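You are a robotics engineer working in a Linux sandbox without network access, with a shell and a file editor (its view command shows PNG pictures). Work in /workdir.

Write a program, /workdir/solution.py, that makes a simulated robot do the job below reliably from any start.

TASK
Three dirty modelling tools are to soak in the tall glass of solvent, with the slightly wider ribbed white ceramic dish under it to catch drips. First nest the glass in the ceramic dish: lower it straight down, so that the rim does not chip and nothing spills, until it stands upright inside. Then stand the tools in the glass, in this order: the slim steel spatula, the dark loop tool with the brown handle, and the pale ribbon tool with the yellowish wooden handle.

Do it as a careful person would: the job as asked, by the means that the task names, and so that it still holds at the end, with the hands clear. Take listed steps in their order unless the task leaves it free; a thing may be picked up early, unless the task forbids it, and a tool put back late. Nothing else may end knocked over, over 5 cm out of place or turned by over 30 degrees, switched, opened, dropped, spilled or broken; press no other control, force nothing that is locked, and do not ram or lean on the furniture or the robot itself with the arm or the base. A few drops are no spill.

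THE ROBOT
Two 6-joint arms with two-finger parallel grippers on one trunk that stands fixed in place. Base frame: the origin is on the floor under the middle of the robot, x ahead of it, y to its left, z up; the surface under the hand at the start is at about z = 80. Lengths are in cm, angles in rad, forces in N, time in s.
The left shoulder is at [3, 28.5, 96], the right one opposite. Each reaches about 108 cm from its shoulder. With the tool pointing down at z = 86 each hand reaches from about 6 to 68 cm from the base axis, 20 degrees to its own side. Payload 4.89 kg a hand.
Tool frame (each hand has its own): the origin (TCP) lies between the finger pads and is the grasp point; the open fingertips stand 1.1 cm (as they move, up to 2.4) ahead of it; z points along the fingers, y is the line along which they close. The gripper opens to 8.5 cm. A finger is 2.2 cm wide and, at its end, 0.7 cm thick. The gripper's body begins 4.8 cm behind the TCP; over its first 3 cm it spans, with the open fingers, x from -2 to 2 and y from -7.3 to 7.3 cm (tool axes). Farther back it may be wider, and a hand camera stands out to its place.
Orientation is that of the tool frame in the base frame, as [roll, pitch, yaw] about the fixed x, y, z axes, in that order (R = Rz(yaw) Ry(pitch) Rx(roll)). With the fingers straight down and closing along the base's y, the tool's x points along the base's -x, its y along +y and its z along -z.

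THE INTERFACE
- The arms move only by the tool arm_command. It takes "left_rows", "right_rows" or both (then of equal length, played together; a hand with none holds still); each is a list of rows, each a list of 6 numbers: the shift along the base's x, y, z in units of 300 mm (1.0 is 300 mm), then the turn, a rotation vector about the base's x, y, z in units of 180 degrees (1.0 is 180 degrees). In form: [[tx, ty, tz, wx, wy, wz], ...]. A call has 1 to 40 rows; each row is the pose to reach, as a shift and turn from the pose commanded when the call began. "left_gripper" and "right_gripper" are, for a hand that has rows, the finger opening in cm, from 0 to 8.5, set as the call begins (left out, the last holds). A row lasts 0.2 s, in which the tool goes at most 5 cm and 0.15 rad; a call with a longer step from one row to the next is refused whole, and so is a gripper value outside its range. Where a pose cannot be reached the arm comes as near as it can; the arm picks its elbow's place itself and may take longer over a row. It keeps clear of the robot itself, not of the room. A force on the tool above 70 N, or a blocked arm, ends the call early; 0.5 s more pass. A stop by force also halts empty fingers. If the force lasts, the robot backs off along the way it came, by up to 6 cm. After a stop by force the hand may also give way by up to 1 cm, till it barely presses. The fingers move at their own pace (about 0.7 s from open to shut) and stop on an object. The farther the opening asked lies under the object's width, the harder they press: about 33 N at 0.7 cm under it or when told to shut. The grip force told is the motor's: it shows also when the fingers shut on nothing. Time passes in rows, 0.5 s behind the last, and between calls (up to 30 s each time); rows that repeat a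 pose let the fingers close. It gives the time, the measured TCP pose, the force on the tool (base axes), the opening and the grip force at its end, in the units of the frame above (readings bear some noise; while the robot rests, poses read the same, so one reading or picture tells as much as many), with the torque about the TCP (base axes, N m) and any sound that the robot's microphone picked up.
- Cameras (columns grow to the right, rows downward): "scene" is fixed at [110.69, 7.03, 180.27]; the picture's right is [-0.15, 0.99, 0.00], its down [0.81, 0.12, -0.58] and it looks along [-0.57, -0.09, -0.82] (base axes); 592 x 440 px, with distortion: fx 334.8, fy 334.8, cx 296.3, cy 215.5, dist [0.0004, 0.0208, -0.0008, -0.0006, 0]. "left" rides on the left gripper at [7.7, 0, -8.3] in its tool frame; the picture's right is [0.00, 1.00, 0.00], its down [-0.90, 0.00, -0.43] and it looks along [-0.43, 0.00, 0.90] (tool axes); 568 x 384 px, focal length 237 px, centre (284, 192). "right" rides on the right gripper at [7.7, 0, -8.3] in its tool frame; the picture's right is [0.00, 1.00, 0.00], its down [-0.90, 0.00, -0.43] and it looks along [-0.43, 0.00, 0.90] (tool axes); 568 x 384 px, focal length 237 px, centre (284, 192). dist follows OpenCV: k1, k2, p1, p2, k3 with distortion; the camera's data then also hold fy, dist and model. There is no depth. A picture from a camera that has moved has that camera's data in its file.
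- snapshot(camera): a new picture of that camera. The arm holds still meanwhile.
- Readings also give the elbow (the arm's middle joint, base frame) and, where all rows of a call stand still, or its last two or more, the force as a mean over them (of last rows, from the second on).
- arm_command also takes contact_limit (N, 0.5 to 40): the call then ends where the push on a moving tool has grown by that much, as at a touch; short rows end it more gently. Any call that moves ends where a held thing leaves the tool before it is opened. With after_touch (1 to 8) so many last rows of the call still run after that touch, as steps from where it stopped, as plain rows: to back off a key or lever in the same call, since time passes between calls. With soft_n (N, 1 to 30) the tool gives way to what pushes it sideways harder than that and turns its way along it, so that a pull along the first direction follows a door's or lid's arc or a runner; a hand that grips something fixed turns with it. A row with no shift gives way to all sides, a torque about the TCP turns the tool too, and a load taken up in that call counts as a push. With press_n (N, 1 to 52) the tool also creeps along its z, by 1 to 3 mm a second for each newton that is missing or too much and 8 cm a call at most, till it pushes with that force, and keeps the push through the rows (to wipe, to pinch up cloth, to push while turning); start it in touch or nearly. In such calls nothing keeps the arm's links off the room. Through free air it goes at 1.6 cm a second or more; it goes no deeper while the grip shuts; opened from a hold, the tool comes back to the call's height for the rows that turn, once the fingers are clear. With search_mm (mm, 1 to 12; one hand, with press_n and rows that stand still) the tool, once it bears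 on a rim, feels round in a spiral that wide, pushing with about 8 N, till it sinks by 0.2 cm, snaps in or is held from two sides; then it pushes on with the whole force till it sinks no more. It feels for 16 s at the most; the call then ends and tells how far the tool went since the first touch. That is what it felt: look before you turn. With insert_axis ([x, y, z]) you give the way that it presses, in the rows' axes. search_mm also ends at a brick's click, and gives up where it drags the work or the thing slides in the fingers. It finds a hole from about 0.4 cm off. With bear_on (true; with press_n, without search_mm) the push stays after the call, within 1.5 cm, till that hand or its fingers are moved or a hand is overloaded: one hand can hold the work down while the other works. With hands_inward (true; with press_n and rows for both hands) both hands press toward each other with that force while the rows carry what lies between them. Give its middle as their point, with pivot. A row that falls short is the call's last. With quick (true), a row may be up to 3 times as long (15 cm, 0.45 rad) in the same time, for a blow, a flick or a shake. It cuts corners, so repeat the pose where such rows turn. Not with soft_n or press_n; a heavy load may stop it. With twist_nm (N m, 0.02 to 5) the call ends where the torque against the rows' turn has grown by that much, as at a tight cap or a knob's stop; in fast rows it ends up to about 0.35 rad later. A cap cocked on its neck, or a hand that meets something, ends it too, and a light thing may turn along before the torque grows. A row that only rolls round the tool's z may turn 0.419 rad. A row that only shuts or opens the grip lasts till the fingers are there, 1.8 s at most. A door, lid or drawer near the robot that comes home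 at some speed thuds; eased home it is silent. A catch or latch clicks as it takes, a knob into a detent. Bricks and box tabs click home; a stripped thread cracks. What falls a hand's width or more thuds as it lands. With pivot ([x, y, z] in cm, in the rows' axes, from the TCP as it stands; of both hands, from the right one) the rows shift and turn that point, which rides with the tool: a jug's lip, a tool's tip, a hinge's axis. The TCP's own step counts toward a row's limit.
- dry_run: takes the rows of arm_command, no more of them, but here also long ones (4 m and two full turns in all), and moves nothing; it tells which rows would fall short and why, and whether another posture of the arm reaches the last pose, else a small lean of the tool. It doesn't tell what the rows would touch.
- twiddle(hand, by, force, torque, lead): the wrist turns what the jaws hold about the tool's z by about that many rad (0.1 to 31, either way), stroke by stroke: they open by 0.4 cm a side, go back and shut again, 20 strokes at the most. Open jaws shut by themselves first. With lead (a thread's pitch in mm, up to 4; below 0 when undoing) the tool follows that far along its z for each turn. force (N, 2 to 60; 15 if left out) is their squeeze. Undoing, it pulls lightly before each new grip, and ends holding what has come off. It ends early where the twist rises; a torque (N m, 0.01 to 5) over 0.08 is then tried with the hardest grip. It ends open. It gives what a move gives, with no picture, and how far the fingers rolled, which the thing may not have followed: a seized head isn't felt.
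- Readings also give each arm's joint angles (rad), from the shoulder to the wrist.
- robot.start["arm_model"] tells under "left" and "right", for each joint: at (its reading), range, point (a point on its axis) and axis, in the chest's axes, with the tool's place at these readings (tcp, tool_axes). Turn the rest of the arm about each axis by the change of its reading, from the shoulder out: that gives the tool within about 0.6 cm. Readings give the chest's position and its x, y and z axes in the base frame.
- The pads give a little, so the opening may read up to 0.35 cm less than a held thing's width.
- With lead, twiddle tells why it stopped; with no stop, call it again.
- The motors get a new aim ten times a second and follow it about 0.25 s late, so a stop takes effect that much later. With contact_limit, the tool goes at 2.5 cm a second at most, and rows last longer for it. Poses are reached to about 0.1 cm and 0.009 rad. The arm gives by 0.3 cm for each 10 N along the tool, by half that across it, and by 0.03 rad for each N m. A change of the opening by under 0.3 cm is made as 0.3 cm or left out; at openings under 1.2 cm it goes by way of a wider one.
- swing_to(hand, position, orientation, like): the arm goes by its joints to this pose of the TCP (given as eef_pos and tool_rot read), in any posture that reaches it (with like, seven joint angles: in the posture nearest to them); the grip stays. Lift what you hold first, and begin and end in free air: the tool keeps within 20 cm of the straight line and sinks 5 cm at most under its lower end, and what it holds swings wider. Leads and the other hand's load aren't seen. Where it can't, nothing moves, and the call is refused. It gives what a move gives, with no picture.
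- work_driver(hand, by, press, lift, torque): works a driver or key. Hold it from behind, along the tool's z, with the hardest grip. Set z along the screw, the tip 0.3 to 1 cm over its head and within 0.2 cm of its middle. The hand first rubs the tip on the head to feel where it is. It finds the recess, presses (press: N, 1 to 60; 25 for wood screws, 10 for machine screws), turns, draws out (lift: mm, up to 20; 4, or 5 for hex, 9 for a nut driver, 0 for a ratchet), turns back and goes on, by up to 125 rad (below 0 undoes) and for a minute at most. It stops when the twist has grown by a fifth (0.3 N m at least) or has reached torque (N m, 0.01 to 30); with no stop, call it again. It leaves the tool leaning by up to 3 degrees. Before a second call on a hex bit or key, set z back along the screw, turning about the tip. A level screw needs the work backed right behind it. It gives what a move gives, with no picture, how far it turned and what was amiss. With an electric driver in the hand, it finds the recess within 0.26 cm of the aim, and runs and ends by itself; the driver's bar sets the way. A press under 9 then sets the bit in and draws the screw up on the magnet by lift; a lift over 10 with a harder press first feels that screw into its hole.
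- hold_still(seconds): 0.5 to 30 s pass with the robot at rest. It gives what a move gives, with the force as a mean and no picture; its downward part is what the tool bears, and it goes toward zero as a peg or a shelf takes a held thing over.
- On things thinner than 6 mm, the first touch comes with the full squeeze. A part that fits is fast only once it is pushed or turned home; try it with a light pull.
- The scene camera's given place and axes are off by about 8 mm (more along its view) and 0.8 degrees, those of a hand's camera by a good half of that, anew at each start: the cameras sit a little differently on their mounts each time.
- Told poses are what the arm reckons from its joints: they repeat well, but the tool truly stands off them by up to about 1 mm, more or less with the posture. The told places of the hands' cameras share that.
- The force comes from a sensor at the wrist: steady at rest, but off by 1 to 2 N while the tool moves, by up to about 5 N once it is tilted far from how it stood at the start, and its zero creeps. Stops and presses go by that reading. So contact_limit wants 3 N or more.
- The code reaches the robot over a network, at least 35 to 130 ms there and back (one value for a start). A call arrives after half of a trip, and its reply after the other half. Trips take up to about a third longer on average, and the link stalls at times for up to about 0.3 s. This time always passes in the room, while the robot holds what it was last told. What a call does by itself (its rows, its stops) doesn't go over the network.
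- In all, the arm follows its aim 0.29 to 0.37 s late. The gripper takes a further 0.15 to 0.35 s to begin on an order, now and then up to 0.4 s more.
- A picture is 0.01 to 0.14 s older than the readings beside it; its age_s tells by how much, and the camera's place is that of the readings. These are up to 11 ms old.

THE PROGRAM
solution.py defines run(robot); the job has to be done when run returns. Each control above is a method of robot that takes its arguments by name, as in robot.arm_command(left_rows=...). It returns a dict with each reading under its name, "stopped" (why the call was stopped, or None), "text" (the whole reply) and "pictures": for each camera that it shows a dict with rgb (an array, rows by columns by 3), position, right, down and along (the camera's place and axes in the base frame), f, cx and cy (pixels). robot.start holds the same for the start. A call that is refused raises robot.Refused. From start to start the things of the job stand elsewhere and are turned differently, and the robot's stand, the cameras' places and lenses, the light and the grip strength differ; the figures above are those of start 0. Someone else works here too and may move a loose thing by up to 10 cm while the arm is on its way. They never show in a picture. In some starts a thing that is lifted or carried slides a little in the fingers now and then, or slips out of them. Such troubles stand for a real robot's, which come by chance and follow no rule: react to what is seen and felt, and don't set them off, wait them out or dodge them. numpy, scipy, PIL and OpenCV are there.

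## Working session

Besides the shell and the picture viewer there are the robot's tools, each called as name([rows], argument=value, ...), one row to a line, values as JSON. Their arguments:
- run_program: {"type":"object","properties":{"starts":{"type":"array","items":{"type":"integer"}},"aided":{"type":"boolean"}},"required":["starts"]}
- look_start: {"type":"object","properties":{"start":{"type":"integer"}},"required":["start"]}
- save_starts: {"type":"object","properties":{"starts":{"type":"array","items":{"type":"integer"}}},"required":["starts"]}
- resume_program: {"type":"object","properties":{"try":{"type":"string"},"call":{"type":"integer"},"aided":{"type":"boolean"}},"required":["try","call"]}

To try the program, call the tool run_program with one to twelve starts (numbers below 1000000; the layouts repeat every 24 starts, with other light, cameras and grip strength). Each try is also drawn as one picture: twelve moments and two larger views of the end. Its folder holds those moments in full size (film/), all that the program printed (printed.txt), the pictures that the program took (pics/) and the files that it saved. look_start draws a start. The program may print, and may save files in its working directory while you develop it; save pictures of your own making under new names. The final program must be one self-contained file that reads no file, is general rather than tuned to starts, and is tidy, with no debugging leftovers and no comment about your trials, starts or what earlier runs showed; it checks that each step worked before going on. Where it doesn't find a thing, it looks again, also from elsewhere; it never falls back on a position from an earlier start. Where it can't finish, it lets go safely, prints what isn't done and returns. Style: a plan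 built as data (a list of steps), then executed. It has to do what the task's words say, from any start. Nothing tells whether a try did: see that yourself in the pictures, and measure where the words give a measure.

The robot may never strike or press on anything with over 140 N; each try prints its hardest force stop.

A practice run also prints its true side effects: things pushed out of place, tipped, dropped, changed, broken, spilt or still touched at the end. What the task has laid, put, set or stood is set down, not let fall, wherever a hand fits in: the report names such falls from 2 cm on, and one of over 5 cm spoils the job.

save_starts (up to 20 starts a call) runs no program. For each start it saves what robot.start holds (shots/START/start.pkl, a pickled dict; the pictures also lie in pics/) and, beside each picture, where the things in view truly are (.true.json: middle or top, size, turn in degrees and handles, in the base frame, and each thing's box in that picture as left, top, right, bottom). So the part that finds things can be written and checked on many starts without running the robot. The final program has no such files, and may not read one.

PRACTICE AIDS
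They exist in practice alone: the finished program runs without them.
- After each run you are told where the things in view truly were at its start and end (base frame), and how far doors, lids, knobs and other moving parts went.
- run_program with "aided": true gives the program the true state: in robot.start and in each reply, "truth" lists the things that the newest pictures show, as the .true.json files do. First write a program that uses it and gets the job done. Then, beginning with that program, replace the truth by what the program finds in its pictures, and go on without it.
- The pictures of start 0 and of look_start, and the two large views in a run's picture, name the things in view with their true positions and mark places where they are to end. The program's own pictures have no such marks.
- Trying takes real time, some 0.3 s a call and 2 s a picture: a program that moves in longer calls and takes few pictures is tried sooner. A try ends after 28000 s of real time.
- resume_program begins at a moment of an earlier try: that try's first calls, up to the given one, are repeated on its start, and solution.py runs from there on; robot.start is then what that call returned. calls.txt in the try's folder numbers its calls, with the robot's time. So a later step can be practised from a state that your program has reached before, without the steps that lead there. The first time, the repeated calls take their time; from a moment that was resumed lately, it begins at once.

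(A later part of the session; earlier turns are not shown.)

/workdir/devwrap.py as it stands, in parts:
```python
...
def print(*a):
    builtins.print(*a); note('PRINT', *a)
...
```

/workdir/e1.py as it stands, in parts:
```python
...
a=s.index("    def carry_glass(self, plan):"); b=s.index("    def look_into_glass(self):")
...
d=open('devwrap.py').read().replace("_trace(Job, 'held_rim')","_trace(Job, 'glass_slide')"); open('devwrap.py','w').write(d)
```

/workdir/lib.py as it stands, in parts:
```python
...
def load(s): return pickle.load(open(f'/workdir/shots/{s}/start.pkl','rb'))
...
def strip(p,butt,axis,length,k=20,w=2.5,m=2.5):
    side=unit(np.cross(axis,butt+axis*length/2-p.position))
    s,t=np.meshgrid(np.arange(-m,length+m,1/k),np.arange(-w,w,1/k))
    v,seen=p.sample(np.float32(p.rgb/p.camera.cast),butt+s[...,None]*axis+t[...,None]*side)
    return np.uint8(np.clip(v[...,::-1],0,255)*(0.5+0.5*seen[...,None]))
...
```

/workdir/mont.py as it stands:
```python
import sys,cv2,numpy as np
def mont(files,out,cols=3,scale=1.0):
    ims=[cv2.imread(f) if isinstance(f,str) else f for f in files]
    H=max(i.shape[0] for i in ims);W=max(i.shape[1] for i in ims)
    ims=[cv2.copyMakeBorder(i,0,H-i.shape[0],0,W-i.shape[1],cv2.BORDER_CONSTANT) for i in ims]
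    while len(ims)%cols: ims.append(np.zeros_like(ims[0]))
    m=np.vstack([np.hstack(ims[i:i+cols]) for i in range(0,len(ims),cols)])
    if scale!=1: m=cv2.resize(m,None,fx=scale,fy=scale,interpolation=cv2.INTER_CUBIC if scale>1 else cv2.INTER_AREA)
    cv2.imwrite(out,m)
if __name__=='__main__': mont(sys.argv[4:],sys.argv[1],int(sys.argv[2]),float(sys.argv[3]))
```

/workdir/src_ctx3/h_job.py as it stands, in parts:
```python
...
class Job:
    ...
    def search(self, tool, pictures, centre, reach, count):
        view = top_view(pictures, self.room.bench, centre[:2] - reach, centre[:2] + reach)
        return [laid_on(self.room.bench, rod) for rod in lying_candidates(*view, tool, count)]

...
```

run_program(starts=[48,49,51,53,54,56,57,60], aided=true)

```text
start 48: the program ran to its end; ended at 695 s after 227 calls; force stops 0; side effects: none; picture: runs/020_start48/film.png
truly, at the start (base frame, cm): tall glass middle [25.8, -6.1, 87.5], turned 126.0 degrees; spirit dish middle [38.0, 6.3, 82.3], turned -149.0 degrees; steel spatula middle [59.5, -13.8, 85.8], turned -95.0 degrees; dark loop tool middle [92.4, 9.7, 86.8], turned -69.0 degrees; pale ribbon tool middle [93.6, 1.0, 86.4], turned -43.0 degrees; long-nosed pliers middle [64.3, 15.8, 87.1], turned -121.0 degrees; pliers arm middle [67.5, 16.7, 87.1], turned to 0.0 degrees (shut 0.0, open 32.0); purple clay shaper middle [64.0, -13.6, 85.8], turned -107.0 degrees; clay nugget middle [66.2, -20.5, 86.0]; bamboo board middle [73.8, 10.2, 86.0], turned -69.0 degrees
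truly, at the end (base frame, cm): tall glass middle [38.1, 6.3, 88.3], turned 120.0 degrees; spirit dish middle [38.0, 6.3, 82.3], turned -149.0 degrees; steel spatula middle [37.2, 8.0, 90.1], turned 122.0 degrees; pale ribbon tool middle [39.1, 5.5, 90.0], turned 88.0 degrees; clay pellet middle [49.9, 47.7, 81.2]; calipers leg middle [50.0, -57.0, 80.4], turned to 0.0 degrees (shut -10.0, open 70.0); clay coil middle [54.2, 45.8, 81.0]; clay coil middle [54.8, 55.7, 80.9]; aluminium tray middle [54.5, 50.5, 80.6], turned -86.0 degrees; calipers middle [54.0, -59.2, 80.4], turned -84.0 degrees; thick clay roll middle [58.6, 52.0, 81.4]; clay pellet middle [58.7, 43.2, 81.2]
truly, parts that move: pliers arm turns from 0 (shut) to 32 (open) degrees: 0 at the start, 0 to 0 on the way, 0 at the end; bench cleaner bottle trigger turns from 0 (shut) to 20 (open) degrees: -0 at the start, -0 to -0 on the way, -0 at the end; calipers leg turns from -10 (shut) to 70 (open) degrees: 0 at the start, 0 to 0 on the way, 0 at the end; middle bench drawer slides from 0 (shut) to 360 (open) mm: 0 at the start, 0 to 0 on the way, 0 at the end; plywood turntable turns from 0 (shut) to 360 (open) degrees: 0 at the start, 0 to 0 on the way, 0 at the end
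Done: the glass stands in the dish with the three tools in it.

start 49: the program ran to its end; ended at 742 s after 236 calls; force stops 0; side effects: none; picture: runs/020_start49/film.png
truly, at the start (base frame, cm): tall glass middle [29.1, -20.2, 87.5], turned -176.0 degrees; spirit dish middle [27.1, 18.5, 82.3], turned 143.0 degrees; steel spatula middle [59.5, -8.8, 85.8], turned -95.0 degrees; dark loop tool middle [92.4, 14.7, 86.8], turned -69.0 degrees; pale ribbon tool middle [93.6, 6.0, 86.4], turned -43.0 degrees; clay nugget middle [66.2, -15.5, 86.0]; purple clay shaper middle [64.0, -8.6, 85.8], turned -107.0 degrees; long-nosed pliers middle [64.3, 20.8, 87.1], turned -121.0 degrees; pliers arm middle [67.6, 21.7, 87.1], turned to 0.0 degrees (shut 0.0, open 32.0); clay twist middle [73.5, -7.8, 87.2]
truly, at the end (base frame, cm): tall glass middle [27.2, 18.4, 88.3], turned -172.0 degrees; spirit dish middle [27.1, 18.5, 82.3], turned 143.0 degrees; steel spatula middle [28.1, 19.9, 90.1], turned 59.0 degrees; pale ribbon tool middle [27.0, 17.2, 89.9], turned 21.0 degrees; clay pellet middle [49.9, 52.7, 81.2]; calipers leg middle [50.0, -52.0, 80.4], turned to 0.0 degrees (shut -10.0, open 70.0); clay pellet middle [50.7, 59.4, 81.1]; clay coil middle [54.2, 50.8, 81.0]; clay pellet middle [49.6, 63.2, 81.0]; calipers middle [54.0, -54.2, 80.4], turned -84.0 degrees; aluminium tray middle [54.5, 55.5, 80.6], turned -86.0 degrees; clay coil middle [54.8, 60.7, 80.9]; clay pellet middle [58.7, 48.2, 81.2]; thick clay roll middle [58.6, 57.0, 81.4]
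truly, parts that move: pliers arm turns from 0 (shut) to 32 (open) degrees: 0 at the start, 0 to 0 on the way, 0 at the end; bench cleaner bottle trigger turns from 0 (shut) to 20 (open) degrees: -0 at the start, -0 to -0 on the way, -0 at the end; calipers leg turns from -10 (shut) to 70 (open) degrees: 0 at the start, 0 to 0 on the way, 0 at the end; plywood turntable turns from 0 (shut) to 360 (open) degrees: 0 at the start, 0 to 0 on the way, -0 at the end; middle bench drawer slides from 0 (shut) to 360 (open) mm: 0 at the start, 0 to 0 on the way, 0 at the end
Done: the glass stands in the dish with the three tools in it.

start 51: the program ran to its end; ended at 3149 s after 823 calls; force stops 0; side effects: ribbon tool is still touched; ribbon tool was dropped, not set down; picture: runs/020_start51/film.png
truly, at the start (base frame, cm): tall glass middle [27.4, -32.5, 87.5], turned -98.0 degrees; spirit dish middle [26.4, 11.7, 82.3], turned 59.0 degrees; steel spatula middle [59.5, -8.8, 85.8], turned -95.0 degrees; dark loop tool middle [92.4, 14.7, 86.8], turned -69.0 degrees; pale ribbon tool middle [93.6, 6.0, 86.4], turned -43.0 degrees; long-nosed pliers middle [64.3, 20.8, 87.1], turned -121.0 degrees; pliers arm middle [67.6, 21.7, 87.1], turned to 0.0 degrees (shut 0.0, open 32.0)
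truly, at the end (base frame, cm): tall glass middle [26.5, 11.4, 88.3], turned -96.0 degrees; spirit dish middle [26.4, 11.7, 82.3], turned 59.0 degrees; steel spatula middle [25.1, 12.0, 90.1], turned 140.0 degrees; pale ribbon tool middle [4.7, 24.5, 80.1], turned 141.0 degrees; clay pellet middle [49.9, 52.7, 81.2]; calipers leg middle [50.0, -52.0, 80.4], turned to 0.0 degrees (shut -10.0, open 70.0); clay pellet middle [50.7, 59.4, 81.1]; clay coil middle [54.2, 50.8, 81.0]; clay pellet middle [49.6, 63.2, 81.0]; calipers middle [54.0, -54.2, 80.4], turned -84.0 degrees; aluminium tray middle [54.5, 55.5, 80.6], turned -86.0 degrees; clay coil middle [54.8, 60.7, 80.9]; clay pellet middle [58.7, 48.2, 81.2]; thick clay roll middle [58.6, 57.0, 81.4]
truly, parts that move: pliers arm turns from 0 (shut) to 32 (open) degrees: 0 at the start, 0 to 0 on the way, 0 at the end; calipers leg turns from -10 (shut) to 70 (open) degrees: 0 at the start, 0 to 0 on the way, 0 at the end; bench cleaner bottle trigger turns from 0 (shut) to 20 (open) degrees: -0 at the start, -0 to -0 on the way, -0 at the end; plywood turntable turns from 0 (shut) to 360 (open) degrees: 0 at the start, -0.1 to 0 on the way, -0.1 at the end; right bench drawer slides from 0 (shut) to 360 (open) mm: 0 at the start, 0 to 0 on the way, 0 at the end; middle bench drawer slides from 0 (shut) to 360 (open) mm: 0 at the start, 0 to 0 on the way, 0 at the end
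Trying to stand the pale ribbon tool in the glass: stopped in row 19 (left hand): the held thing left the tool; the commanded pose is now the measured one.
Trying to stand the pale ribbon tool in the glass: stopped in row 4 (right hand): the held thing left the tool; the commanded pose is now the measured one.
Trying to stand the pale ribbon tool in the glass: the pale ribbon tool is not to be seen in the glass.
Trying to stand the pale ribbon tool in the glass: the pale ribbon tool is nowhere to be seen.
Trying to stand the pale ribbon tool in the glass: the pale ribbon tool is nowhere to be seen.
Trying to stand the pale ribbon tool in the glass: the pale ribbon tool is nowhere to be seen.
Not done: stand the pale ribbon tool in the glass; take the hands clear.

start 53: the program ran to its end; ended at 767 s after 242 calls; force stops 0; side effects: none; picture: runs/020_start53/film.png
truly, at the start (base frame, cm): tall glass middle [30.9, -30.6, 87.5], turned 162.0 degrees; spirit dish middle [31.8, 2.5, 82.3], turned -4.0 degrees; steel spatula middle [59.5, -8.8, 85.8], turned -95.0 degrees; dark loop tool middle [92.4, 14.7, 86.8], turned -69.0 degrees; pale ribbon tool middle [93.6, 6.0, 86.4], turned -43.0 degrees
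truly, at the end (base frame, cm): tall glass middle [31.7, 2.5, 88.3], turned 162.0 degrees; spirit dish middle [31.8, 2.5, 82.3], turned -4.0 degrees; steel spatula middle [31.8, 4.3, 90.1], turned 89.0 degrees; pale ribbon tool middle [31.7, 2.1, 89.8], turned 16.0 degrees; clay pellet middle [49.9, 52.7, 81.2]; calipers leg middle [50.0, -52.0, 80.4], turned to 0.0 degrees (shut -10.0, open 70.0); clay pellet middle [50.7, 59.4, 81.1]; clay coil middle [54.2, 50.8, 81.0]; clay pellet middle [49.6, 63.2, 81.0]; calipers middle [54.0, -54.2, 80.4], turned -84.0 degrees; aluminium tray middle [54.5, 55.5, 80.6], turned -86.0 degrees; clay coil middle [54.8, 60.7, 80.9]; clay pellet middle [58.7, 48.2, 81.2]; thick clay roll middle [58.6, 57.0, 81.4]
truly, parts that move: bench cleaner bottle trigger turns from 0 (shut) to 20 (open) degrees: -0 at the start, -0 to -0 on the way, -0 at the end; calipers leg turns from -10 (shut) to 70 (open) degrees: 0 at the start, 0 to 0 on the way, 0 at the end; pliers arm turns from 0 (shut) to 32 (open) degrees: 0 at the start, 0 to 0 on the way, 0 at the end; plywood turntable turns from 0 (shut) to 360 (open) degrees: 0 at the start, -0.2 to 0 on the way, -0.2 at the end; middle bench drawer slides from 0 (shut) to 360 (open) mm: 0 at the start, 0 to 0 on the way, 0 at the end
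Done: the glass stands in the dish with the three tools in it.

start 54: the program ran to its end; ended at 830 s after 259 calls; force stops 0; side effects: none; picture: runs/020_start54/film.png
truly, at the start (base frame, cm): tall glass middle [26.5, -5.3, 87.5], turned -58.0 degrees; spirit dish middle [26.6, 7.0, 82.3], turned 78.0 degrees; steel spatula middle [59.5, -8.8, 85.8], turned -95.0 degrees; dark loop tool middle [92.4, 14.7, 86.8], turned -69.0 degrees; pale ribbon tool middle [93.6, 6.0, 86.4], turned -43.0 degrees; clay nugget middle [66.2, -15.5, 86.0]; purple clay shaper middle [64.0, -8.6, 85.8], turned -107.0 degrees; long-nosed pliers middle [64.3, 20.8, 87.1], turned -121.0 degrees; pliers arm middle [67.6, 21.7, 87.1], turned to 0.0 degrees (shut 0.0, open 32.0); clay twist middle [73.5, -7.8, 87.2]; clay dog model middle [79.6, 0.7, 97.8], turned -67.0 degrees
truly, at the end (base frame, cm): tall glass middle [26.6, 7.0, 88.3], turned -60.0 degrees; spirit dish middle [26.6, 7.0, 82.3], turned 78.0 degrees; steel spatula middle [27.5, 8.6, 90.1], turned 56.0 degrees; pale ribbon tool middle [26.7, 7.5, 89.8], turned -59.0 degrees; clay pellet middle [49.9, 52.7, 81.2]; calipers leg middle [50.0, -52.0, 80.4], turned to 0.0 degrees (shut -10.0, open 70.0); clay pellet middle [50.7, 59.4, 81.1]; clay coil middle [54.2, 50.8, 81.0]; clay pellet middle [49.6, 63.2, 81.0]; calipers middle [54.0, -54.2, 80.4], turned -84.0 degrees; aluminium tray middle [54.5, 55.5, 80.6], turned -86.0 degrees; clay coil middle [54.8, 60.7, 80.9]; clay pellet middle [58.7, 48.2, 81.2]; thick clay roll middle [58.6, 57.0, 81.4]
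truly, parts that move: pliers arm turns from 0 (shut) to 32 (open) degrees: 0 at the start, 0 to 0 on the way, 0 at the end; calipers leg turns from -10 (shut) to 70 (open) degrees: 0 at the start, 0 to 0 on the way, 0 at the end; bench cleaner bottle trigger turns from 0 (shut) to 20 (open) degrees: -0 at the start, -0 to -0 on the way, -0 at the end; plywood turntable turns from 0 (shut) to 360 (open) degrees: 0 at the start, -0.4 to 0 on the way, -0.4 at the end; middle bench drawer slides from 0 (shut) to 360 (open) mm: 0 at the start, 0 to 0 on the way, 0 at the end
Trying to stand the pale ribbon tool in the glass: the glass and the dish are not to be seen where they were.
Done: the glass stands in the dish with the three tools in it.

start 56: the program ran to its end; ended at 1036 s after 314 calls; force stops 0; side effects: none; picture: runs/020_start56/film.png
truly, at the start (base frame, cm): tall glass middle [25.5, -37.0, 87.5], turned 107.0 degrees; spirit dish middle [26.0, 5.2, 82.3], turned 73.0 degrees; steel spatula middle [59.5, -8.8, 85.8], turned -95.0 degrees; dark loop tool middle [92.4, 14.7, 86.8], turned -69.0 degrees; pale ribbon tool middle [93.6, 6.0, 86.4], turned -43.0 degrees; long-nosed pliers middle [64.3, 20.8, 87.1], turned -121.0 degrees; pliers arm middle [67.6, 21.7, 87.1], turned to 0.0 degrees (shut 0.0, open 32.0); purple clay shaper middle [64.0, -8.6, 85.8], turned -107.0 degrees; bamboo board middle [73.8, 15.2, 86.0], turned -69.0 degrees; clay dog model middle [79.6, 0.7, 97.8], turned -67.0 degrees; clay nugget middle [66.2, -15.5, 86.0]
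truly, at the end (base frame, cm): tall glass middle [25.9, 5.2, 88.3], turned 108.0 degrees; spirit dish middle [26.0, 5.2, 82.3], turned 73.0 degrees; steel spatula middle [25.1, 6.8, 90.1], turned 102.0 degrees; pale ribbon tool middle [24.8, 5.9, 90.0], turned -91.0 degrees; clay pellet middle [49.9, 52.7, 81.2]; calipers leg middle [50.0, -52.0, 80.4], turned to 0.0 degrees (shut -10.0, open 70.0); clay pellet middle [50.7, 59.4, 81.1]; clay coil middle [54.2, 50.8, 81.0]; clay pellet middle [49.6, 63.2, 81.0]; calipers middle [54.0, -54.2, 80.4], turned -84.0 degrees; aluminium tray middle [54.5, 55.5, 80.6], turned -86.0 degrees; clay coil middle [54.8, 60.7, 80.9]; clay pellet middle [58.7, 48.2, 81.2]; thick clay roll middle [58.6, 57.0, 81.4]
truly, parts that move: pliers arm turns from 0 (shut) to 32 (open) degrees: 0 at the start, 0 to 0 on the way, 0 at the end; calipers leg turns from -10 (shut) to 70 (open) degrees: 0 at the start, 0 to 0 on the way, 0 at the end; bench cleaner bottle trigger turns from 0 (shut) to 20 (open) degrees: -0 at the start, -0 to -0 on the way, -0 at the end; plywood turntable turns from 0 (shut) to 360 (open) degrees: 0 at the start, -1.2 to 0 on the way, -1.2 at the end; right bench drawer slides from 0 (shut) to 360 (open) mm: 0 at the start, 0 to 0 on the way, 0 at the end; middle bench drawer slides from 0 (shut) to 360 (open) mm: 0 at the start, 0 to 0 on the way, 0 at the end
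Trying to stand the dark loop tool in the glass: stopped in row 6 (left hand): the held thing left the tool; the commanded pose is now the measured one.
Trying to stand the pale ribbon tool in the glass: stopped in row 6 (left hand): the held thing left the tool; the commanded pose is now the measured one.
Trying to stand the pale ribbon tool in the glass: stopped in row 12 (left hand): the held thing left the tool; the commanded pose is now the measured one.
Trying to stand the pale ribbon tool in the glass: the pale ribbon tool has to be laid out for a better grip.
Done: the glass stands in the dish with the three tools in it.

start 57: the program ran to its end; ended at 720 s after 229 calls; force stops 0; side effects: none; picture: runs/020_start57/film.png
truly, at the start (base frame, cm): tall glass middle [40.1, -35.8, 87.5], turned -55.0 degrees; spirit dish middle [34.6, -1.8, 82.3], turned 138.0 degrees; steel spatula middle [59.5, -13.8, 85.8], turned -95.0 degrees; dark loop tool middle [92.4, 9.8, 86.8], turned -69.0 degrees; pale ribbon tool middle [93.6, 1.0, 86.4], turned -43.0 degrees; clay nugget middle [66.2, -20.5, 86.0]
truly, at the end (base frame, cm): tall glass middle [34.5, -1.9, 88.3], turned -55.0 degrees; spirit dish middle [34.6, -1.8, 82.3], turned 138.0 degrees; steel spatula middle [34.3, -0.2, 90.1], turned 86.0 degrees; pale ribbon tool middle [34.1, -1.2, 89.9], turned -28.0 degrees; clay pellet middle [49.9, 47.7, 81.2]; clay pellet middle [50.7, 54.4, 81.1]; clay pellet middle [49.6, 58.2, 81.0]; calipers leg middle [50.0, -57.0, 80.4], turned to 0.0 degrees (shut -10.0, open 70.0); clay coil middle [54.2, 45.8, 81.0]; clay coil middle [54.7, 55.7, 80.9]; aluminium tray middle [54.5, 50.5, 80.6], turned -86.0 degrees; calipers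 middle [54.1, -59.2, 80.4], turned -84.0 degrees; thick clay roll middle [58.6, 52.0, 81.4]; clay pellet middle [58.7, 43.3, 81.2]
truly, parts that move: bench cleaner bottle trigger turns from 0 (shut) to 20 (open) degrees: -0 at the start, -0 to -0 on the way, -0 at the end; calipers leg turns from -10 (shut) to 70 (open) degrees: 0 at the start, 0 to 0 on the way, 0 at the end; pliers arm turns from 0 (shut) to 32 (open) degrees: 0 at the start, 0 to 0 on the way, 0 at the end; plywood turntable turns from 0 (shut) to 360 (open) degrees: 0 at the start, 0 to 0 on the way, 0 at the end; middle bench drawer slides from 0 (shut) to 360 (open) mm: 0 at the start, 0 to 0 on the way, 0 at the end
Done: the glass stands in the dish with the three tools in it.

start 60: the program ran to its end; ended at 1088 s after 332 calls; force stops 0; side effects: none; picture: runs/020_start60/film.png
truly, at the start (base frame, cm): tall glass middle [44.9, -7.5, 87.5], turned -141.0 degrees; spirit dish middle [30.5, 24.2, 82.3], turned 71.0 degrees; steel spatula middle [59.5, -13.8, 85.8], turned -95.0 degrees; dark loop tool middle [92.4, 9.7, 86.8], turned -69.0 degrees; pale ribbon tool middle [93.6, 1.0, 86.4], turned -43.0 degrees; clay nugget middle [66.2, -20.5, 86.0]; purple clay shaper middle [64.0, -13.6, 85.8], turned -107.0 degrees; long-nosed pliers middle [64.3, 15.8, 87.1], turned -121.0 degrees; pliers arm middle [67.5, 16.7, 87.1], turned to 0.0 degrees (shut 0.0, open 32.0); clay twist middle [73.5, -12.8, 87.2]; clay dog model middle [79.6, -4.3, 97.8], turned -67.0 degrees; bamboo board middle [73.8, 10.2, 86.0], turned -69.0 degrees; size list middle [84.7, -22.0, 87.3], its own corners [[68.1, -16.1, 87.4], [74.8, -36.6, 87.3], [101.3, -27.9, 87.1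], [94.6, -7.4, 87.3]], 100% lying open; muscle chart middle [84.9, -22.0, 87.4], its own corners [[68.2, -16.1, 87.4], [75.0, -36.6, 87.4], [101.5, -27.9, 87.2], [94.7, -7.3, 87.4]], 100% lying open; clay pellet middle [58.7, 43.2, 81.2]
truly, at the end (base frame, cm): tall glass middle [30.5, 24.4, 88.3], turned -94.0 degrees; spirit dish middle [30.5, 24.2, 82.3], turned 71.0 degrees; steel spatula middle [31.1, 26.2, 90.1], turned 70.0 degrees; dark loop tool middle [30.2, 24.4, 87.2], turned -94.0 degrees; pale ribbon tool middle [29.6, 23.0, 90.0], turned 117.0 degrees; clay pellet middle [49.9, 47.7, 81.2]; clay pellet middle [50.7, 54.4, 81.1]; clay pellet middle [49.6, 58.2, 81.0]; calipers leg middle [50.0, -57.0, 80.4], turned to 0.0 degrees (shut -10.0, open 70.0); clay coil middle [54.2, 45.8, 81.0]; clay coil middle [54.8, 55.7, 80.9]; aluminium tray middle [54.5, 50.5, 80.6], turned -86.0 degrees; calipers middle [54.0, -59.2, 80.4], turned -84.0 degrees; thick clay roll middle [58.6, 52.0, 81.4]; clay pellet middle [58.7, 43.2, 81.2]
truly, parts that move: pliers arm turns from 0 (shut) to 32 (open) degrees: 0 at the start, 0 to 0 on the way, 0 at the end; bench cleaner bottle trigger turns from 0 (shut) to 20 (open) degrees: -0 at the start, -0 to -0 on the way, -0 at the end; calipers leg turns from -10 (shut) to 70 (open) degrees: 0 at the start, 0 to 0 on the way, 0 at the end; plywood turntable turns from 0 (shut) to 360 (open) degrees: 0 at the start, 0 to 0 on the way, 0 at the end; left bench drawer slides from 0 (shut) to 360 (open) mm: 0 at the start, 0 to 0 on the way, 0 at the end; middle bench drawer slides from 0 (shut) to 360 (open) mm: 0 at the start, 0 to 0 on the way, 0 at the end
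Trying to stand the pale ribbon tool in the glass: stopped in row 24 (left hand): the held thing left the tool; the commanded pose is now the measured one.
Trying to stand the pale ribbon tool in the glass: stopped in row 7 (left hand): the held thing left the tool; the commanded pose is now the measured one.
Trying to stand the pale ribbon tool in the glass: stopped in row 8 (left hand): the held thing left the tool; the commanded pose is now the measured one.
Trying to stand the pale ribbon tool in the glass: stopped in row 8 (left hand): the held thing left the tool; the commanded pose is now the measured one.
Trying to stand the pale ribbon tool in the glass: the pale ribbon tool has to be laid out for a better grip.
Done: the glass stands in the dish with the three tools in it.
```

```bash
cd /workdir && for s in 51 56 60; do echo "=== $s"; grep -n -E "plan_grasp|pick_up|STOP|PRINT|MOVED.*(ribbon|loop)|grip  ->|in_fingers|plan_laying|carry_tool  ->|insert " runs/020_start$s/log.txt | awk -F: '$1>150' | grep -v "grip  -> 8" | cut -c1-210 | sed 's/the commanded pose is now the measured one//' | sed -n '1,62p' | tail -48; done
```

```text
=== 51
167:  602 1146   plan_grasp  -> Grasp(left 2.0 lean 53 twist 0)Rod(pale r butt [87.41 11.68 88.04] tip [98.96  1.04 85.52] 0.60) 
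168:  637 1174    grip  -> 2.74 
169:  637 1175     pic 76 call 204 left pick_up [83.81 14.97 95.42]
172:  641 1178     pic 77 call 206 left pick_up [87.72 11.36 91.96]
176:  650 1190    grip  -> 1.37 
177:  650 1190   pick_up  -> Rod(pale r butt [-1.08  0.   -0.1 ] tip [ 6.33  0.   13.96] 0.69) 
179:  652 1196    plan_laying  -> ([36.9   7.9  85.54], [..]) 
180:  670 1221 STOP call 212 left stopped in row 19 (left hand): the held thing left the tool;  [44.57  8.58 89.36] 0.0 None
181:  670 1221 PRINT Trying to stand the pale ribbon tool in the glass: stopped in row 19 (left hand): the held thing left the tool; .
184:  682 1236       MOVED pale ribbon tool [44.1, 15.0, 80.4] 104.0 14 [79.8, 81.0]
190:  692 1280   plan_grasp  -> Grasp(right 2.0 lean 53 twist 0)Rod(pale r butt [45.86  6.97 81.01] tip [42.06 22.4  80.34] 0.46) 
191:  732 1311    grip  -> 2.74 
192:  732 1312     pic 81 call 225 right pick_up [46.99  2.3  88.59]
195:  735 1316     pic 82 call 227 right pick_up [46.14  7.09 85.23]
199:  743 1324    grip  -> 0.67 
200:  743 1324   pick_up  -> Rod(pale r butt [-2.26 -0.    0.74] tip [ 6.64  0.   13.92] 0.73) 
201:  745 1325 STOP call 231 right stopped in row 4 (right hand): the held thing left the tool;  [46.01  7.47 85.04] 0.0 None
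202:  745 1325 PRINT Trying to stand the pale ribbon tool in the glass: stopped in row 4 (right hand): the held thing left the tool; .
205:  761 1346       MOVED pale ribbon tool [43.8, 14.8, 80.4] 106.0 9 [79.8, 81.0]
211:  779 1391   plan_grasp  -> Grasp(right 2.0 lean 53 twist 0)Rod(pale r butt [45.89  6.94 81.03] tip [41.51 22.2  80.22] 0.53) 
212:  818 1421    grip  -> 2.63 
213:  818 1421     pic 86 call 246 right pick_up [47.24  2.26 88.59]
216:  821 1425     pic 87 call 248 right pick_up [45.76  7.12 85.26]
220:  829 1433    grip  -> 1.48 
221:  829 1433   pick_up  -> Rod(pale r butt [-1.52  0.    0.24] tip [ 7.41  0.   13.39] 0.68) 
223:  832 1437    plan_laying  -> ([41.65  2.68 86.02], [..]) 
225:  841 1452       MOVED pale ribbon tool [38.0, 8.9, 84.4] 120.0 9 [83.5, 85.3]
229:  857 1474   carry_tool  -> None 
230:  857 1474     pic 89 call 258 right insert [ 26.78  10.95 116.57]
231:  857 1474       MOVED pale ribbon tool [26.6, 12.1, 109.3] -8.0 82 [101.3, 117.2]
232:  857 1475     pic 90 call 259 left insert [ 30.61  27.99 109.27]
233:  857 1475    in_fingers  -> Rod(pale r butt [-1.67  0.11  0.1 ] tip [ 7.52  0.03 13.07] 0.83) 
238:  863 1484 STOP call 261 right stopped in row 8 (right hand): the held thing left the tool;  [ 26.9   10.85 112.96] 0.0 None
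240:  866 1486    grip  -> 1.89 
241:  868 1488   insert  -> None 
244:  885 1508       MOVED pale ribbon tool [4.7, 24.5, 80.1] 141.0 174 [79.6, 80.6]
257:  912 1547 PRINT Trying to stand the pale ribbon tool in the glass: the pale ribbon tool is not to be seen in the glass.
365: 1636 2873 PRINT Trying to stand the pale ribbon tool in the glass: the pale ribbon tool is nowhere to be seen.
469: 2307 3993 PRINT Trying to stand the pale ribbon tool in the glass: the pale ribbon tool is nowhere to be seen.
586: 3122 5410 PRINT Trying to stand the pale ribbon tool in the glass: the pale ribbon tool is nowhere to be seen.
587: 3149 5440 PRINT Not done: stand the pale ribbon tool in the glass; take the hands clear.
=== 56
163:  554 1038       MOVED dark loop tool [26.0, 3.7, 87.6] 58.0 88 [81.9, 93.3]
182:  628 1200   plan_grasp  -> Grasp(left 2.0 lean 53 twist 0)Rod(pale r butt [87.99 11.67 87.35] tip [99.23  0.52 85.95] 0.64) 
183:  662 1227    grip  -> 2.72 
184:  662 1227     pic 78 call 215 left pick_up [84.5  15.11 94.87]
187:  666 1230     pic 79 call 217 left pick_up [88.03 11.5  91.56]
191:  673 1242    grip  -> 1.28 
192:  673 1242   pick_up  -> Rod(pale r butt [-1.71  0.    0.42] tip [ 6.62  0.   13.97] 0.67) 
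194:  676 1248    plan_laying  -> ([40.24  5.24 86.3 ], [..]) 
195:  682 1257 STOP call 222 left stopped in row 6 (left hand): the held thing left the tool;  [84.15 21.84 94.88] 0.0 None
196:  682 1257 PRINT Trying to stand the pale ribbon tool in the glass: stopped in row 6 (left hand): the held thing left the tool; .
199:  698 1275       MOVED pale ribbon tool [89.8, 13.0, 86.9] -43.0 14 [86.3, 87.5]
210:  710 1319   plan_grasp  -> Grasp(left 2.0 lean 53 twist 0)Rod(pale r butt [83.75 18.66 86.62] tip [95.39  7.84 87.23] 0.55) 
211:  738 1342    grip  -> 2.72 
212:  738 1343     pic 83 call 233 left pick_up [80.23 21.98 94.36]
215:  742 1347     pic 84 call 235 left pick_up [83.89 18.27 91.06]
219:  749 1356    grip  -> 1.41 
220:  749 1356   pick_up  -> Rod(pale r butt [-2.14  0.    0.78] tip [ 7.87  0.   13.13] 0.74) 
222:  751 1362    plan_laying  -> ([40.1   3.9  86.78], [..]) 
223:  766 1383 STOP call 241 left stopped in row 12 (left hand): the held thing left the tool;  [42.76  6.64 87.63] 0.0 None
224:  766 1383 PRINT Trying to stand the pale ribbon tool in the glass: stopped in row 12 (left hand): the held thing left the tool; .
227:  779 1396       MOVED pale ribbon tool [39.0, 12.7, 80.4] 143.0 166 [79.8, 81.0]
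234:  790 1428   plan_grasp  -> Grasp(right 2.0 lean 35 twist 0)Rod(pale r butt [45.97  7.6  80.49] tip [33.29 17.19 80.22] 0.63) 
235:  818 1452    grip  -> 2.72 
236:  818 1453     pic 88 call 253 right pick_up [47.95  6.08 88.43]
239:  822 1456     pic 89 call 255 right pick_up [44.6   8.51 84.98]
243:  828 1462    grip  -> 1.28 
244:  828 1462   pick_up  -> Rod(pale r butt [-2.48  0.    0.94] tip [10.35  0.   10.33] 0.61) 
245:  831 1466    plan_laying  -> ([39.6   4.4  86.85], [..]) 
247:  842 1481    grip  -> 2.69 
249:  844 1484 PRINT Trying to stand the pale ribbon tool in the glass: the pale ribbon tool has to be laid out for a better grip.
252:  858 1497       MOVED pale ribbon tool [35.7, 9.7, 80.4] 136.0 14 [79.8, 81.0]
258:  875 1532   plan_grasp  -> Grasp(right 2.0 lean 53 twist 0)Rod(pale r butt [41.46  3.81 80.54] tip [30.22 15.05 80.19] 0.66) 
259:  904 1554    grip  -> 2.72 
260:  904 1555     pic 93 call 276 right pick_up [44.85  0.41 88.2 ]
263:  907 1558     pic 94 call 278 right pick_up [41.21  4.   84.78]
267:  914 1565    grip  -> 0.77 
268:  914 1565   pick_up  -> Rod(pale r butt [-1.89  0.    0.5 ] tip [ 7.4  0.  13.4] 0.71) 
270:  916 1571    plan_laying  -> ([40.13  3.87 86.45], [..]) 
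272:  930 1593       MOVED pale ribbon tool [35.0, 9.2, 85.3] 134.0 92 [84.1, 86.5]
276:  945 1616   carry_tool  -> None 
277:  945 1617     pic 96 call 289 right insert [ 26.23   4.83 116.58]
278:  945 1617       MOVED pale ribbon tool [25.4, 4.8, 109.1] -84.0 85 [101.1, 117.1]
279:  945 1618     pic 97 call 290 left insert [ 13.78   8.43 107.58]
280:  945 1618    in_fingers  -> Rod(pale r butt [-1.75  0.17  0.9 ] tip [ 8.54  0.11 13.02] 0.77) 
286:  964 1646    grip  -> 1.89 
287:  969 1652   insert  -> None 
290:  995 1680       MOVED pale ribbon tool [24.8, 5.9, 90.0] -91.0 83 [82.0, 98.0]
302: 1036 1731 PRINT Done: the glass stands in the dish with the three tools in it.
=== 60
202:  717 1224    grip  -> 1.39 
203:  717 1224   pick_up  -> Rod(pale r butt [-1.96  0.    0.57] tip [ 8.1   0.   12.88] 0.70) 
204:  718 1226 STOP call 231 left stopped in row 7 (left hand): the held thing left the tool;  [79.06 48.91 86.1 ] 0.0 None
205:  718 1226 PRINT Trying to stand the pale ribbon tool in the glass: stopped in row 7 (left hand): the held thing left the tool; .
208:  734 1243       MOVED pale ribbon tool [86.1, 42.4, 80.4] -43.0 14 [79.8, 81.0]
214:  747 1280   plan_grasp  -> Grasp(left 2.0 lean 53 twist 0)Rod(pale r butt [79.85 48.03 80.6 ] tip [91.76 37.51 81.12] 0.56) 
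215:  773 1303    grip  -> 2.67 
216:  773 1303     pic 89 call 242 left pick_up [76.21 51.33 88.34]
219:  776 1307     pic 90 call 244 left pick_up [79.97 48.02 84.97]
223:  783 1314    grip  -> 1.39 
224:  783 1314   pick_up  -> Rod(pale r butt [-1.84  0.    0.49] tip [ 8.12  0.   12.89] 0.70) 
225:  786 1317 STOP call 248 left stopped in row 8 (left hand): the held thing left the tool;  [77.78 49.83 86.56] 0.0 None
226:  786 1317 PRINT Trying to stand the pale ribbon tool in the glass: stopped in row 8 (left hand): the held thing left the tool; .
229:  800 1334       MOVED pale ribbon tool [83.2, 45.2, 80.4] -39.0 9 [79.8, 81.0]
235:  814 1369   plan_grasp  -> Grasp(left 2.0 lean 45 twist 0)Rod(pale r butt [76.58 50.42 80.28] tip [89.12 40.68 80.97] 0.60) 
236:  839 1390    grip  -> 2.67 
237:  839 1390     pic 94 call 260 left pick_up [73.53 52.77 88.12]
240:  842 1393     pic 95 call 262 left pick_up [76.9  50.33 84.8 ]
244:  849 1403    grip  -> 1.45 
245:  849 1403   pick_up  -> Rod(pale r butt [-2.31 -0.    0.86] tip [ 9.42  0.   11.59] 0.74) 
246:  851 1406 STOP call 266 left stopped in row 8 (left hand): the held thing left the tool;  [75.29 51.67 86.8 ] 0.0 None
247:  851 1406 PRINT Trying to stand the pale ribbon tool in the glass: stopped in row 8 (left hand): the held thing left the tool; .
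250:  866 1422       MOVED pale ribbon tool [80.9, 47.0, 80.4] -40.0 9 [79.8, 81.0]
256:  878 1454   plan_grasp  -> Grasp(left 4.0 lean 35 twist 0)Rod(pale r butt [74.06 52.59 80.39] tip [86.55 42.76 80.86] 0.65) 
257:  902 1474    grip  -> 2.77 
258:  902 1475     pic 99 call 277 left pick_up [73.66 52.92 88.4 ]
261:  905 1478     pic 100 call 279 left pick_up [76.63 50.47 85.14]
265:  912 1487    grip  -> 1.45 
266:  912 1487   pick_up  -> Rod(pale r butt [-4.14 -0.   -0.2 ] tip [9.14 0.   8.53] 0.67) 
267:  915 1491    plan_laying  -> ([40.19 26.21 86.74], [..]) 
269:  936 1519    grip  -> 2.71 
271:  938 1521 PRINT Trying to stand the pale ribbon tool in the glass: the pale ribbon tool has to be laid out for a better grip.
274:  948 1532       MOVED pale ribbon tool [37.9, 30.6, 80.4] 119.0 14 [79.8, 81.0]
280:  957 1557   plan_grasp  -> Grasp(left 2.0 lean 53 twist 0)Rod(pale r butt [41.94 23.44 80.72] tip [34.04 37.23 80.14] 0.66) 
281:  978 1574    grip  -> 2.67 
282:  978 1574     pic 104 call 299 left pick_up [44.27 19.18 88.31]
285:  982 1578     pic 105 call 301 left pick_up [41.73 23.71 84.88]
289:  989 1586    grip  -> 1.39 
290:  989 1586   pick_up  -> Rod(pale r butt [-1.71  0.    0.41] tip [ 7.39  0.   13.45] 0.72) 
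292:  991 1592    plan_laying  -> ([41.65 23.67 86.27], [..]) 
294: 1007 1620       MOVED pale ribbon tool [38.0, 30.2, 84.6] 119.0 13 [83.7, 85.4]
298: 1017 1636   carry_tool  -> None 
299: 1017 1637     pic 107 call 311 left insert [ 30.66  24.58 116.56]
300: 1017 1637       MOVED pale ribbon tool [29.4, 23.6, 109.1] 111.0 88 [101.0, 117.1]
301: 1017 1637     pic 108 call 312 right insert [ 26.45  11.36 105.62]
302: 1017 1637    in_fingers  -> Rod(pale r butt [-1.75  0.05  0.44] tip [ 7.62  0.05 13.29] 0.93) 
308: 1036 1666    grip  -> 1.88 
309: 1041 1672   insert  -> None 
```

```bash
cd /workdir && cat > t38.py <<'EOF'
import re,glob,sys
for f in sorted(sum([glob.glob('runs/%s_start*/log.txt'%n) for n in sys.argv[1:]],[])):
    cur=None; out=[]
    L=open(f).read().split('\n')
    for i,l in enumerate(L):
        m=re.search(r'plan_grasp  -> Grasp\((\w+) ([\d.]+) lean (\d+) twist (-?\d+)\)Rod\((\w+)',l)
        if m: cur=[m.group(5)[:1],m.group(1)[0],m.group(2),m.group(3),m.group(4)]; out.append(cur); n=0
        if cur is None: continue
        if 'pick_up  ->' in l:
            cur.append('w='+L[i-1].split('->')[1].strip())
            fl=[x for x in L[i-3:i] if 'feel' in x][-1]; cur.append('T' if 'True' in fl else 'noTouch'); cur.append('dz=%.2f'%(float(re.findall(r'-?\d+\.\d*',fl.split('(array(')[1])[2])-1.2) if '(array(' in fl else '')
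        if 'STOP' in l: cur.append('LOST@'+re.search(r'call (\d+)',l).group(1)+'/'+l.split()[0])
        if 'insert  ->' in l: cur.append('ok')
    print(f[5:-8].ljust(14),' | '.join(' '.join(c) for c in out))
EOF
python t38.py 016 017 018 019 020; grep -n -A3 -B8 "STOP call 248" runs/020_start60/log.txt | cut -c1-220; grep -i -E "ribbon" -A12 shots/0/pics/000_scene.true.json | head -50 | tr -d ' \n' | cut -c1-700
```

```text
016_start11    
016_start14    s l 4.3 53 0 w=0.48 T dz=0.01 ok | d l 1.4 60 0 w=0.77 T dz=0.01 ok | p l 2.0 53 0 w=1.27 T dz=-0.40 ok
016_start19    s r 4.3 53 0 w=0.52 T dz=-0.11 ok | d l 1.4 66 0 w=0.75 T dz=-0.14 | d l 1.4 66 0 w=0.75 T dz=0.05 ok | p l 2.0 53 0 w=1.36 T dz=-0.75 LOST@221/657 | p r 2.0 53 0 | p l 2.0 53 14 LOST@287/970 | p l 2.0 53 14 LOST@302/1049 | p l 2.0 53 14 | p l 2.0 53 14
016_start4     s l 4.3 53 0 w=0.48 T dz=-0.26 LOST@113/243 | s l 4.3 53 0 w=0.52 T dz=-0.11 | s l 4.3 53 0 w=0.55 T dz=-0.41 | s l 4.3 53 0 w=0.55 T dz=-0.20 | s l 4.3 53 0 w=0.52 T dz=-0.29 LOST@215/572 | s l 4.3 53 0 w=0.52 T dz=-0.23
019_start11    s r 5.0 53 0 w=0.55 T dz=0.04 ok | d l 1.4 66 0 w=0.76 T dz=0.14 ok | p l 2.0 53 0 w=0.76 T dz=-0.31 ok
019_start122   s r 5.0 53 0 w=0.55 T dz=-0.07 ok | d l 1.4 66 0 w=0.78 T dz=-0.23 ok | p l 2.0 53 0 w=1.29 T dz=-0.85 LOST@206/654 | p r 2.0 45 0 w=1.41 T dz=0.19 ok
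019_start127   s r 5.0 53 0 w=0.56 T dz=-0.06 ok | d l 1.4 66 0 w=0.77 T dz=-0.01 ok | p l 2.0 53 0 w=0.77 T dz=0.00 ok
019_start130   s r 5.0 53 0 w=0.56 T dz=-0.15 ok | d l 1.4 66 0 w=0.77 T dz=0.04 ok | p l 2.0 53 0 w=1.33 T dz=-0.67 ok
019_start137   s l 5.0 53 0 w=0.56 T dz=-0.12 ok | d l 1.4 45 0 w=0.76 T dz=-0.10 | d l 1.4 66 0 w=0.76 T dz=0.16 ok | p l 2.0 53 0 w=0.80 T dz=-0.83 ok
019_start143   s r 5.0 53 0 w=0.57 T dz=-0.09 LOST@117/270 | s r 5.0 53 0 w=0.57 T dz=-0.08 ok | d l 1.4 66 0 w=0.75 T dz=0.17 ok | p l 2.0 53 0 w=1.32 T dz=-0.29 ok
019_start19    s r 5.0 53 0 w=0.55 T dz=-0.07 ok | d l 1.4 60 0 w=0.75 T dz=-0.19 ok | p l 2.0 53 0 w=1.28 T dz=-0.08
019_start4     s r 5.0 53 0 w=0.55 T dz=-0.02 ok | d l 1.4 66 0 w=0.78 T dz=0.02 ok | p l 2.0 53 0 w=1.29 T dz=-0.02 ok
020_start48    s r 5.0 53 0 w=0.56 T dz=-0.23 ok | d l 1.4 66 0 w=0.76 T dz=-0.03 ok | p l 2.0 53 0 w=1.32 T dz=-0.02 ok
020_start49    s r 5.0 53 0 w=0.56 T dz=-0.23 ok | d l 1.4 66 0 w=0.76 T dz=0.03 ok | p l 2.0 53 0 w=1.32 T dz=-0.41 ok
020_start51    s r 5.0 53 0 w=0.55 T dz=-0.17 ok | d l 1.4 66 0 w=0.78 T dz=0.00 ok | p l 2.0 53 0 w=1.37 T dz=-0.62 LOST@212/670 | p r 2.0 53 0 w=0.67 T dz=-0.04 LOST@231/745 | p r 2.0 53 0 w=1.48 T dz=-0.25 LOST@261/863 ok
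020_start53    s r 5.0 53 0 w=0.56 T dz=-0.19 ok | d l 1.4 66 0 w=0.76 T dz=0.07 ok | p l 2.0 53 0 w=1.32 T dz=-0.48 ok
020_start54    s r 5.0 53 0 w=0.56 T dz=-0.04 ok | d l 1.4 66 0 w=0.76 T dz=-0.07 ok | p l 2.0 53 0 w=0.79 T dz=-0.85 ok
020_start56    s r 5.0 53 0 w=0.56 T dz=-0.19 ok | d l 1.4 66 0 w=0.77 T dz=0.03 LOST@162/425 | d l 1.4 66 0 w=0.77 T dz=0.01 ok | p l 2.0 53 0 w=1.28 T dz=0.06 LOST@222/682 | p l 2.0 53 0 w=1.41 T dz=0.37 LOST@241/766 | p r 2.0 35 0 w=1.28 T dz=0.22 | p r 2.0 53 0 w=0.77 T dz=0.14 ok
020_start57    s r 5.0 53 0 w=0.57 T dz=-0.01 ok | d l 1.4 66 0 w=0.76 T dz=-0.07 ok | p l 2.0 53 0 w=0.76 T dz=-0.57 ok
020_start60    s r 5.0 53 0 w=0.56 T dz=-0.08 ok | d l 1.4 66 0 w=0.76 T dz=0.04 ok | p l 2.0 53 0 w=1.39 T dz=-0.28 LOST@207/620 | p l 2.0 53 0 w=1.39 T dz=0.10 LOST@231/718 | p l 2.0 53 0 w=1.39 T dz=-0.02 LOST@248/786 | p l 2.0 45 0 w=1.45 T dz=0.29 LOST@266/851 | p l 4.0 35 0 w=1.45 T dz=0.08 | p l 2.0 53 0 w=1.39 T dz=-0.03 ok
217-  773 1303    fit_rod  -> Rod(pale r butt [79.84 48.16 80.6 ] tip [91.54 37.41 81.12] 0.72) 
218-  776 1306    feel  -> False (array([ 0.05, -0.07,  0.02]), [0.1, -2.5, 0.8], 2.67)
219-  776 1307     pic 90 call 244 left pick_up [79.97 48.02 84.97]
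220-  776 1307    fit_rod  -> Rod(pale r butt [79.54 48.26 80.59] tip [91.45 37.74 81.11] 0.70) 
221-  778 1308    feel  -> False (array([-0.04,  0.01, -0.01]), [0.4, -2.8, 0.7], 2.67)
222-  781 1311    feel  -> True (array([-0.01,  0.03,  1.18]), [0.3, -3.1, 1.8], 2.67)
223-  783 1314    grip  -> 1.39 
224-  783 1314   pick_up  -> Rod(pale r butt [-1.84  0.    0.49] tip [ 8.12  0.   12.89] 0.70) 
225:  786 1317 STOP call 248 left stopped in row 8 (left hand): the held thing left the tool; the commanded pose is now the measured one [77.78 49.83 86.56] 0.0 None
226-  786 1317 PRINT Trying to stand the pale ribbon tool in the glass: stopped in row 8 (left hand): the held thing left the tool; the commanded pose is now the measured one.
227-  795 1329     grip  -> 8.51 
228-  800 1334     pic 91 call 252 left find_tool/examine [83.89 45.64 93.63]
{"time_s":0.0,"things":[{"name":"tallglass","centre":[25.8,-6.1,87.5],"size":[6.4,6.2,15.0],"yaw":126.0,"tilt":0,"foot_top_z":[80.0,95.0],"box":[287,149,304,189]},{"name":"spiritdish","centre":[38.0,6.3,82.3],"size":[9.0,8.8,4.6],"yaw":-149.0,"tilt":0,"foot_top_z":[80.0,84.6],"box":[311,195,336,221]},{"name":"steelspatula","centre":[59.5,-13.8,85.8],"size":[16.0,0.8,0.6],"yaw":-95.0,"tilt":0,"foot_top_z":[85.5,86.1],"box":[232,240,278,252]},{"name":"darklooptool","centre":[92.4,9.7,86.8],"size":[11.2,1.7,0.8],"yaw":-69.0,"tilt":5,"foot_top_z":[86.3,87.4],"box":[291,360,333,374]},{"name":"paleribbontool","centre":[93.6,1.0,86.4],"size":[16.0,1.5,0.8],"yaw":-43.0,"tilt":15,"foot_top_z":[85.0,8
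```

```bash
cd /workdir && cat > t39.py <<'EOF'
from lib import *
L=pickle.load(open('runs/020_start60/log.pkl','rb'))
ims=[]
for i in (90,95,100,105,107,108):
    im=cv2.imdecode(L[i]['pic']['rgb'],cv2.IMREAD_UNCHANGED)[...,::-1]
    ims.append(cv2.resize(im[100:384,134:434] if i!=108 else im[0:284,134:434],None,fx=1.5,fy=1.5,interpolation=cv2.INTER_CUBIC))
cv2.imwrite('v/a.png',np.vstack([np.hstack(ims[:3]),np.hstack(ims[3:])]))
print([t for t in L[90]['truth'] if 'ribbon' in t['name']])
EOF
python t39.py
```

```text
[{'name': 'pale ribbon tool', 'centre': [86.1, 42.4, 80.4], 'size': [16.0, 1.5, 0.8], 'yaw': -43.0, 'tilt': 14, 'foot_top_z': [79.8, 81.0]}]
```

View /workdir/v/a.png

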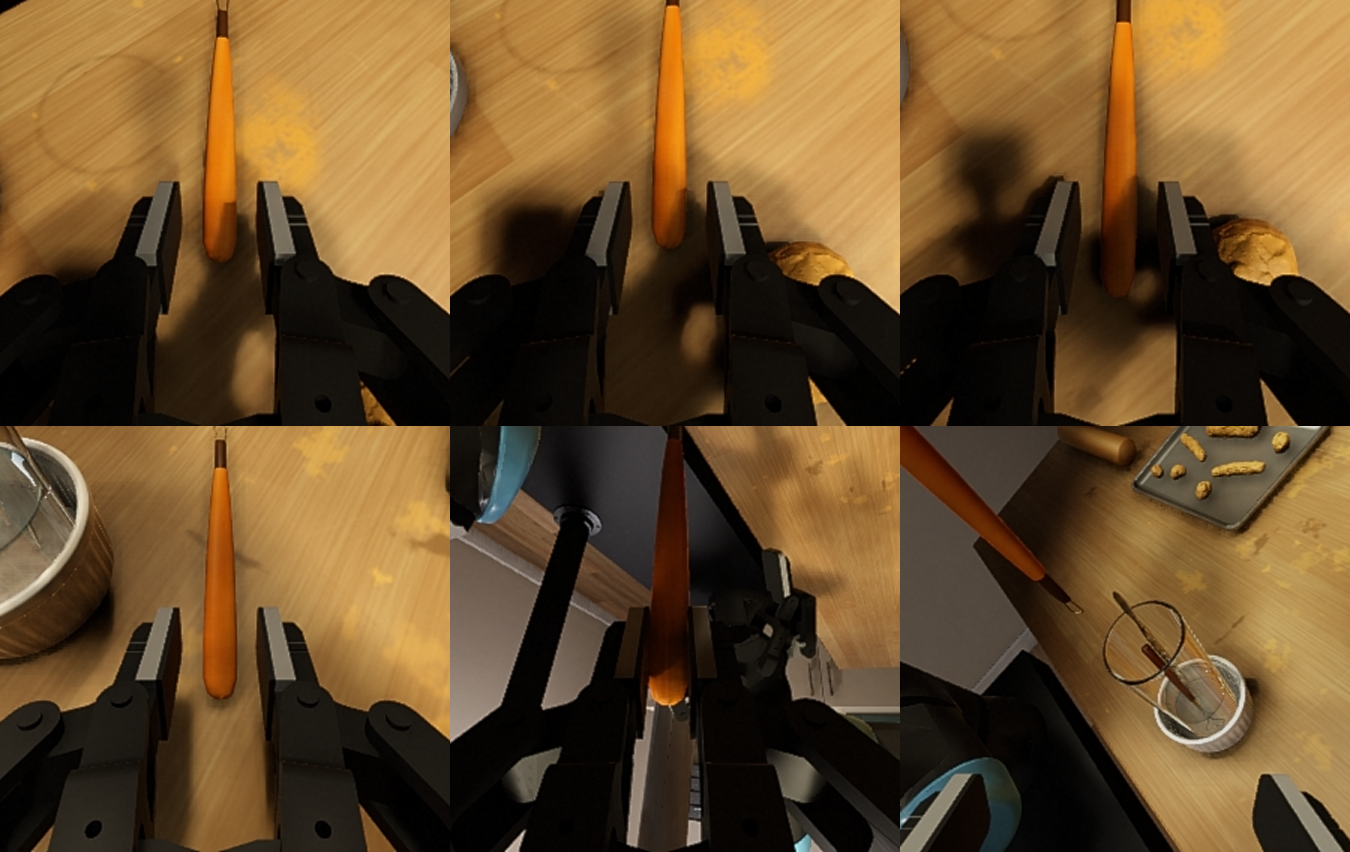

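```bash
cd /workdir && for f in runs/019_start*/log.txt runs/020_start*/log.txt; do echo -n "$f: "; awk '/plan_grasp.*pale/{p=1; printf " | "} p&&/pick_up  ->/{q=1} /plan_grasp/{q=0} q&&/feel  ->/{printf "%s ",$NF} p&&/grip  -> [01]\.[0-9]/{printf "g%s ",$NF}' $f; echo; done; sed -n 238,252p runs/020_start60/calls.txt | cut -c1-200
```

```text
runs/019_start11/log.txt:  | g0.76 0.76) 0.76) g1.92 
runs/019_start122/log.txt:  | g1.29  | g1.41 1.29) 0.63) g1.89 
runs/019_start127/log.txt:  | g0.77 0.77) 0.77) g1.89 
runs/019_start130/log.txt:  | g1.33 1.33) 1.28) g1.89 
runs/019_start137/log.txt:  | g0.80 0.8) 0.8) g1.88 
runs/019_start143/log.txt:  | g1.32 0.72) 0.72) g1.92 
runs/019_start19/log.txt:  | g1.28 
runs/019_start4/log.txt:  | g1.29 0.63) 0.63) g1.89 
runs/020_start48/log.txt:  | g1.32 0.71) 0.71) g1.88 
runs/020_start49/log.txt:  | g1.32 1.28) 1.28) g1.92 
runs/020_start51/log.txt:  | g1.37  | g0.67  | g1.48 0.0) g1.89 
runs/020_start53/log.txt:  | g1.32 0.64) 0.64) g1.88 
runs/020_start54/log.txt:  | g0.79 0.79) 0.79) g1.95 
runs/020_start56/log.txt:  | g1.28  | g1.41  | g1.28 0.8)  | g0.77 0.77) 0.77) g1.89 
runs/020_start57/log.txt:  | g0.76 0.76) 0.76) g1.84 
runs/020_start60/log.txt:  | g1.39  | g1.39  | g1.39  | g1.45  | g1.45 1.45)  | g1.39 1.39) 1.39) g1.88 
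238 747.1 s arm_command
239 747.1 s snapshot
240 769.9 s arm_command
241 772.8 s arm_command
242 772.8 s snapshot
243 776.4 s arm_command
244 776.4 s snapshot
245 778.0 s arm_command
246 781.0 s arm_command
247 783.4 s arm_command
248 785.8 s arm_command
249 792.4 s arm_command
250 795.3 s arm_command
251 800.4 s arm_command
252 800.5 s snapshot
```

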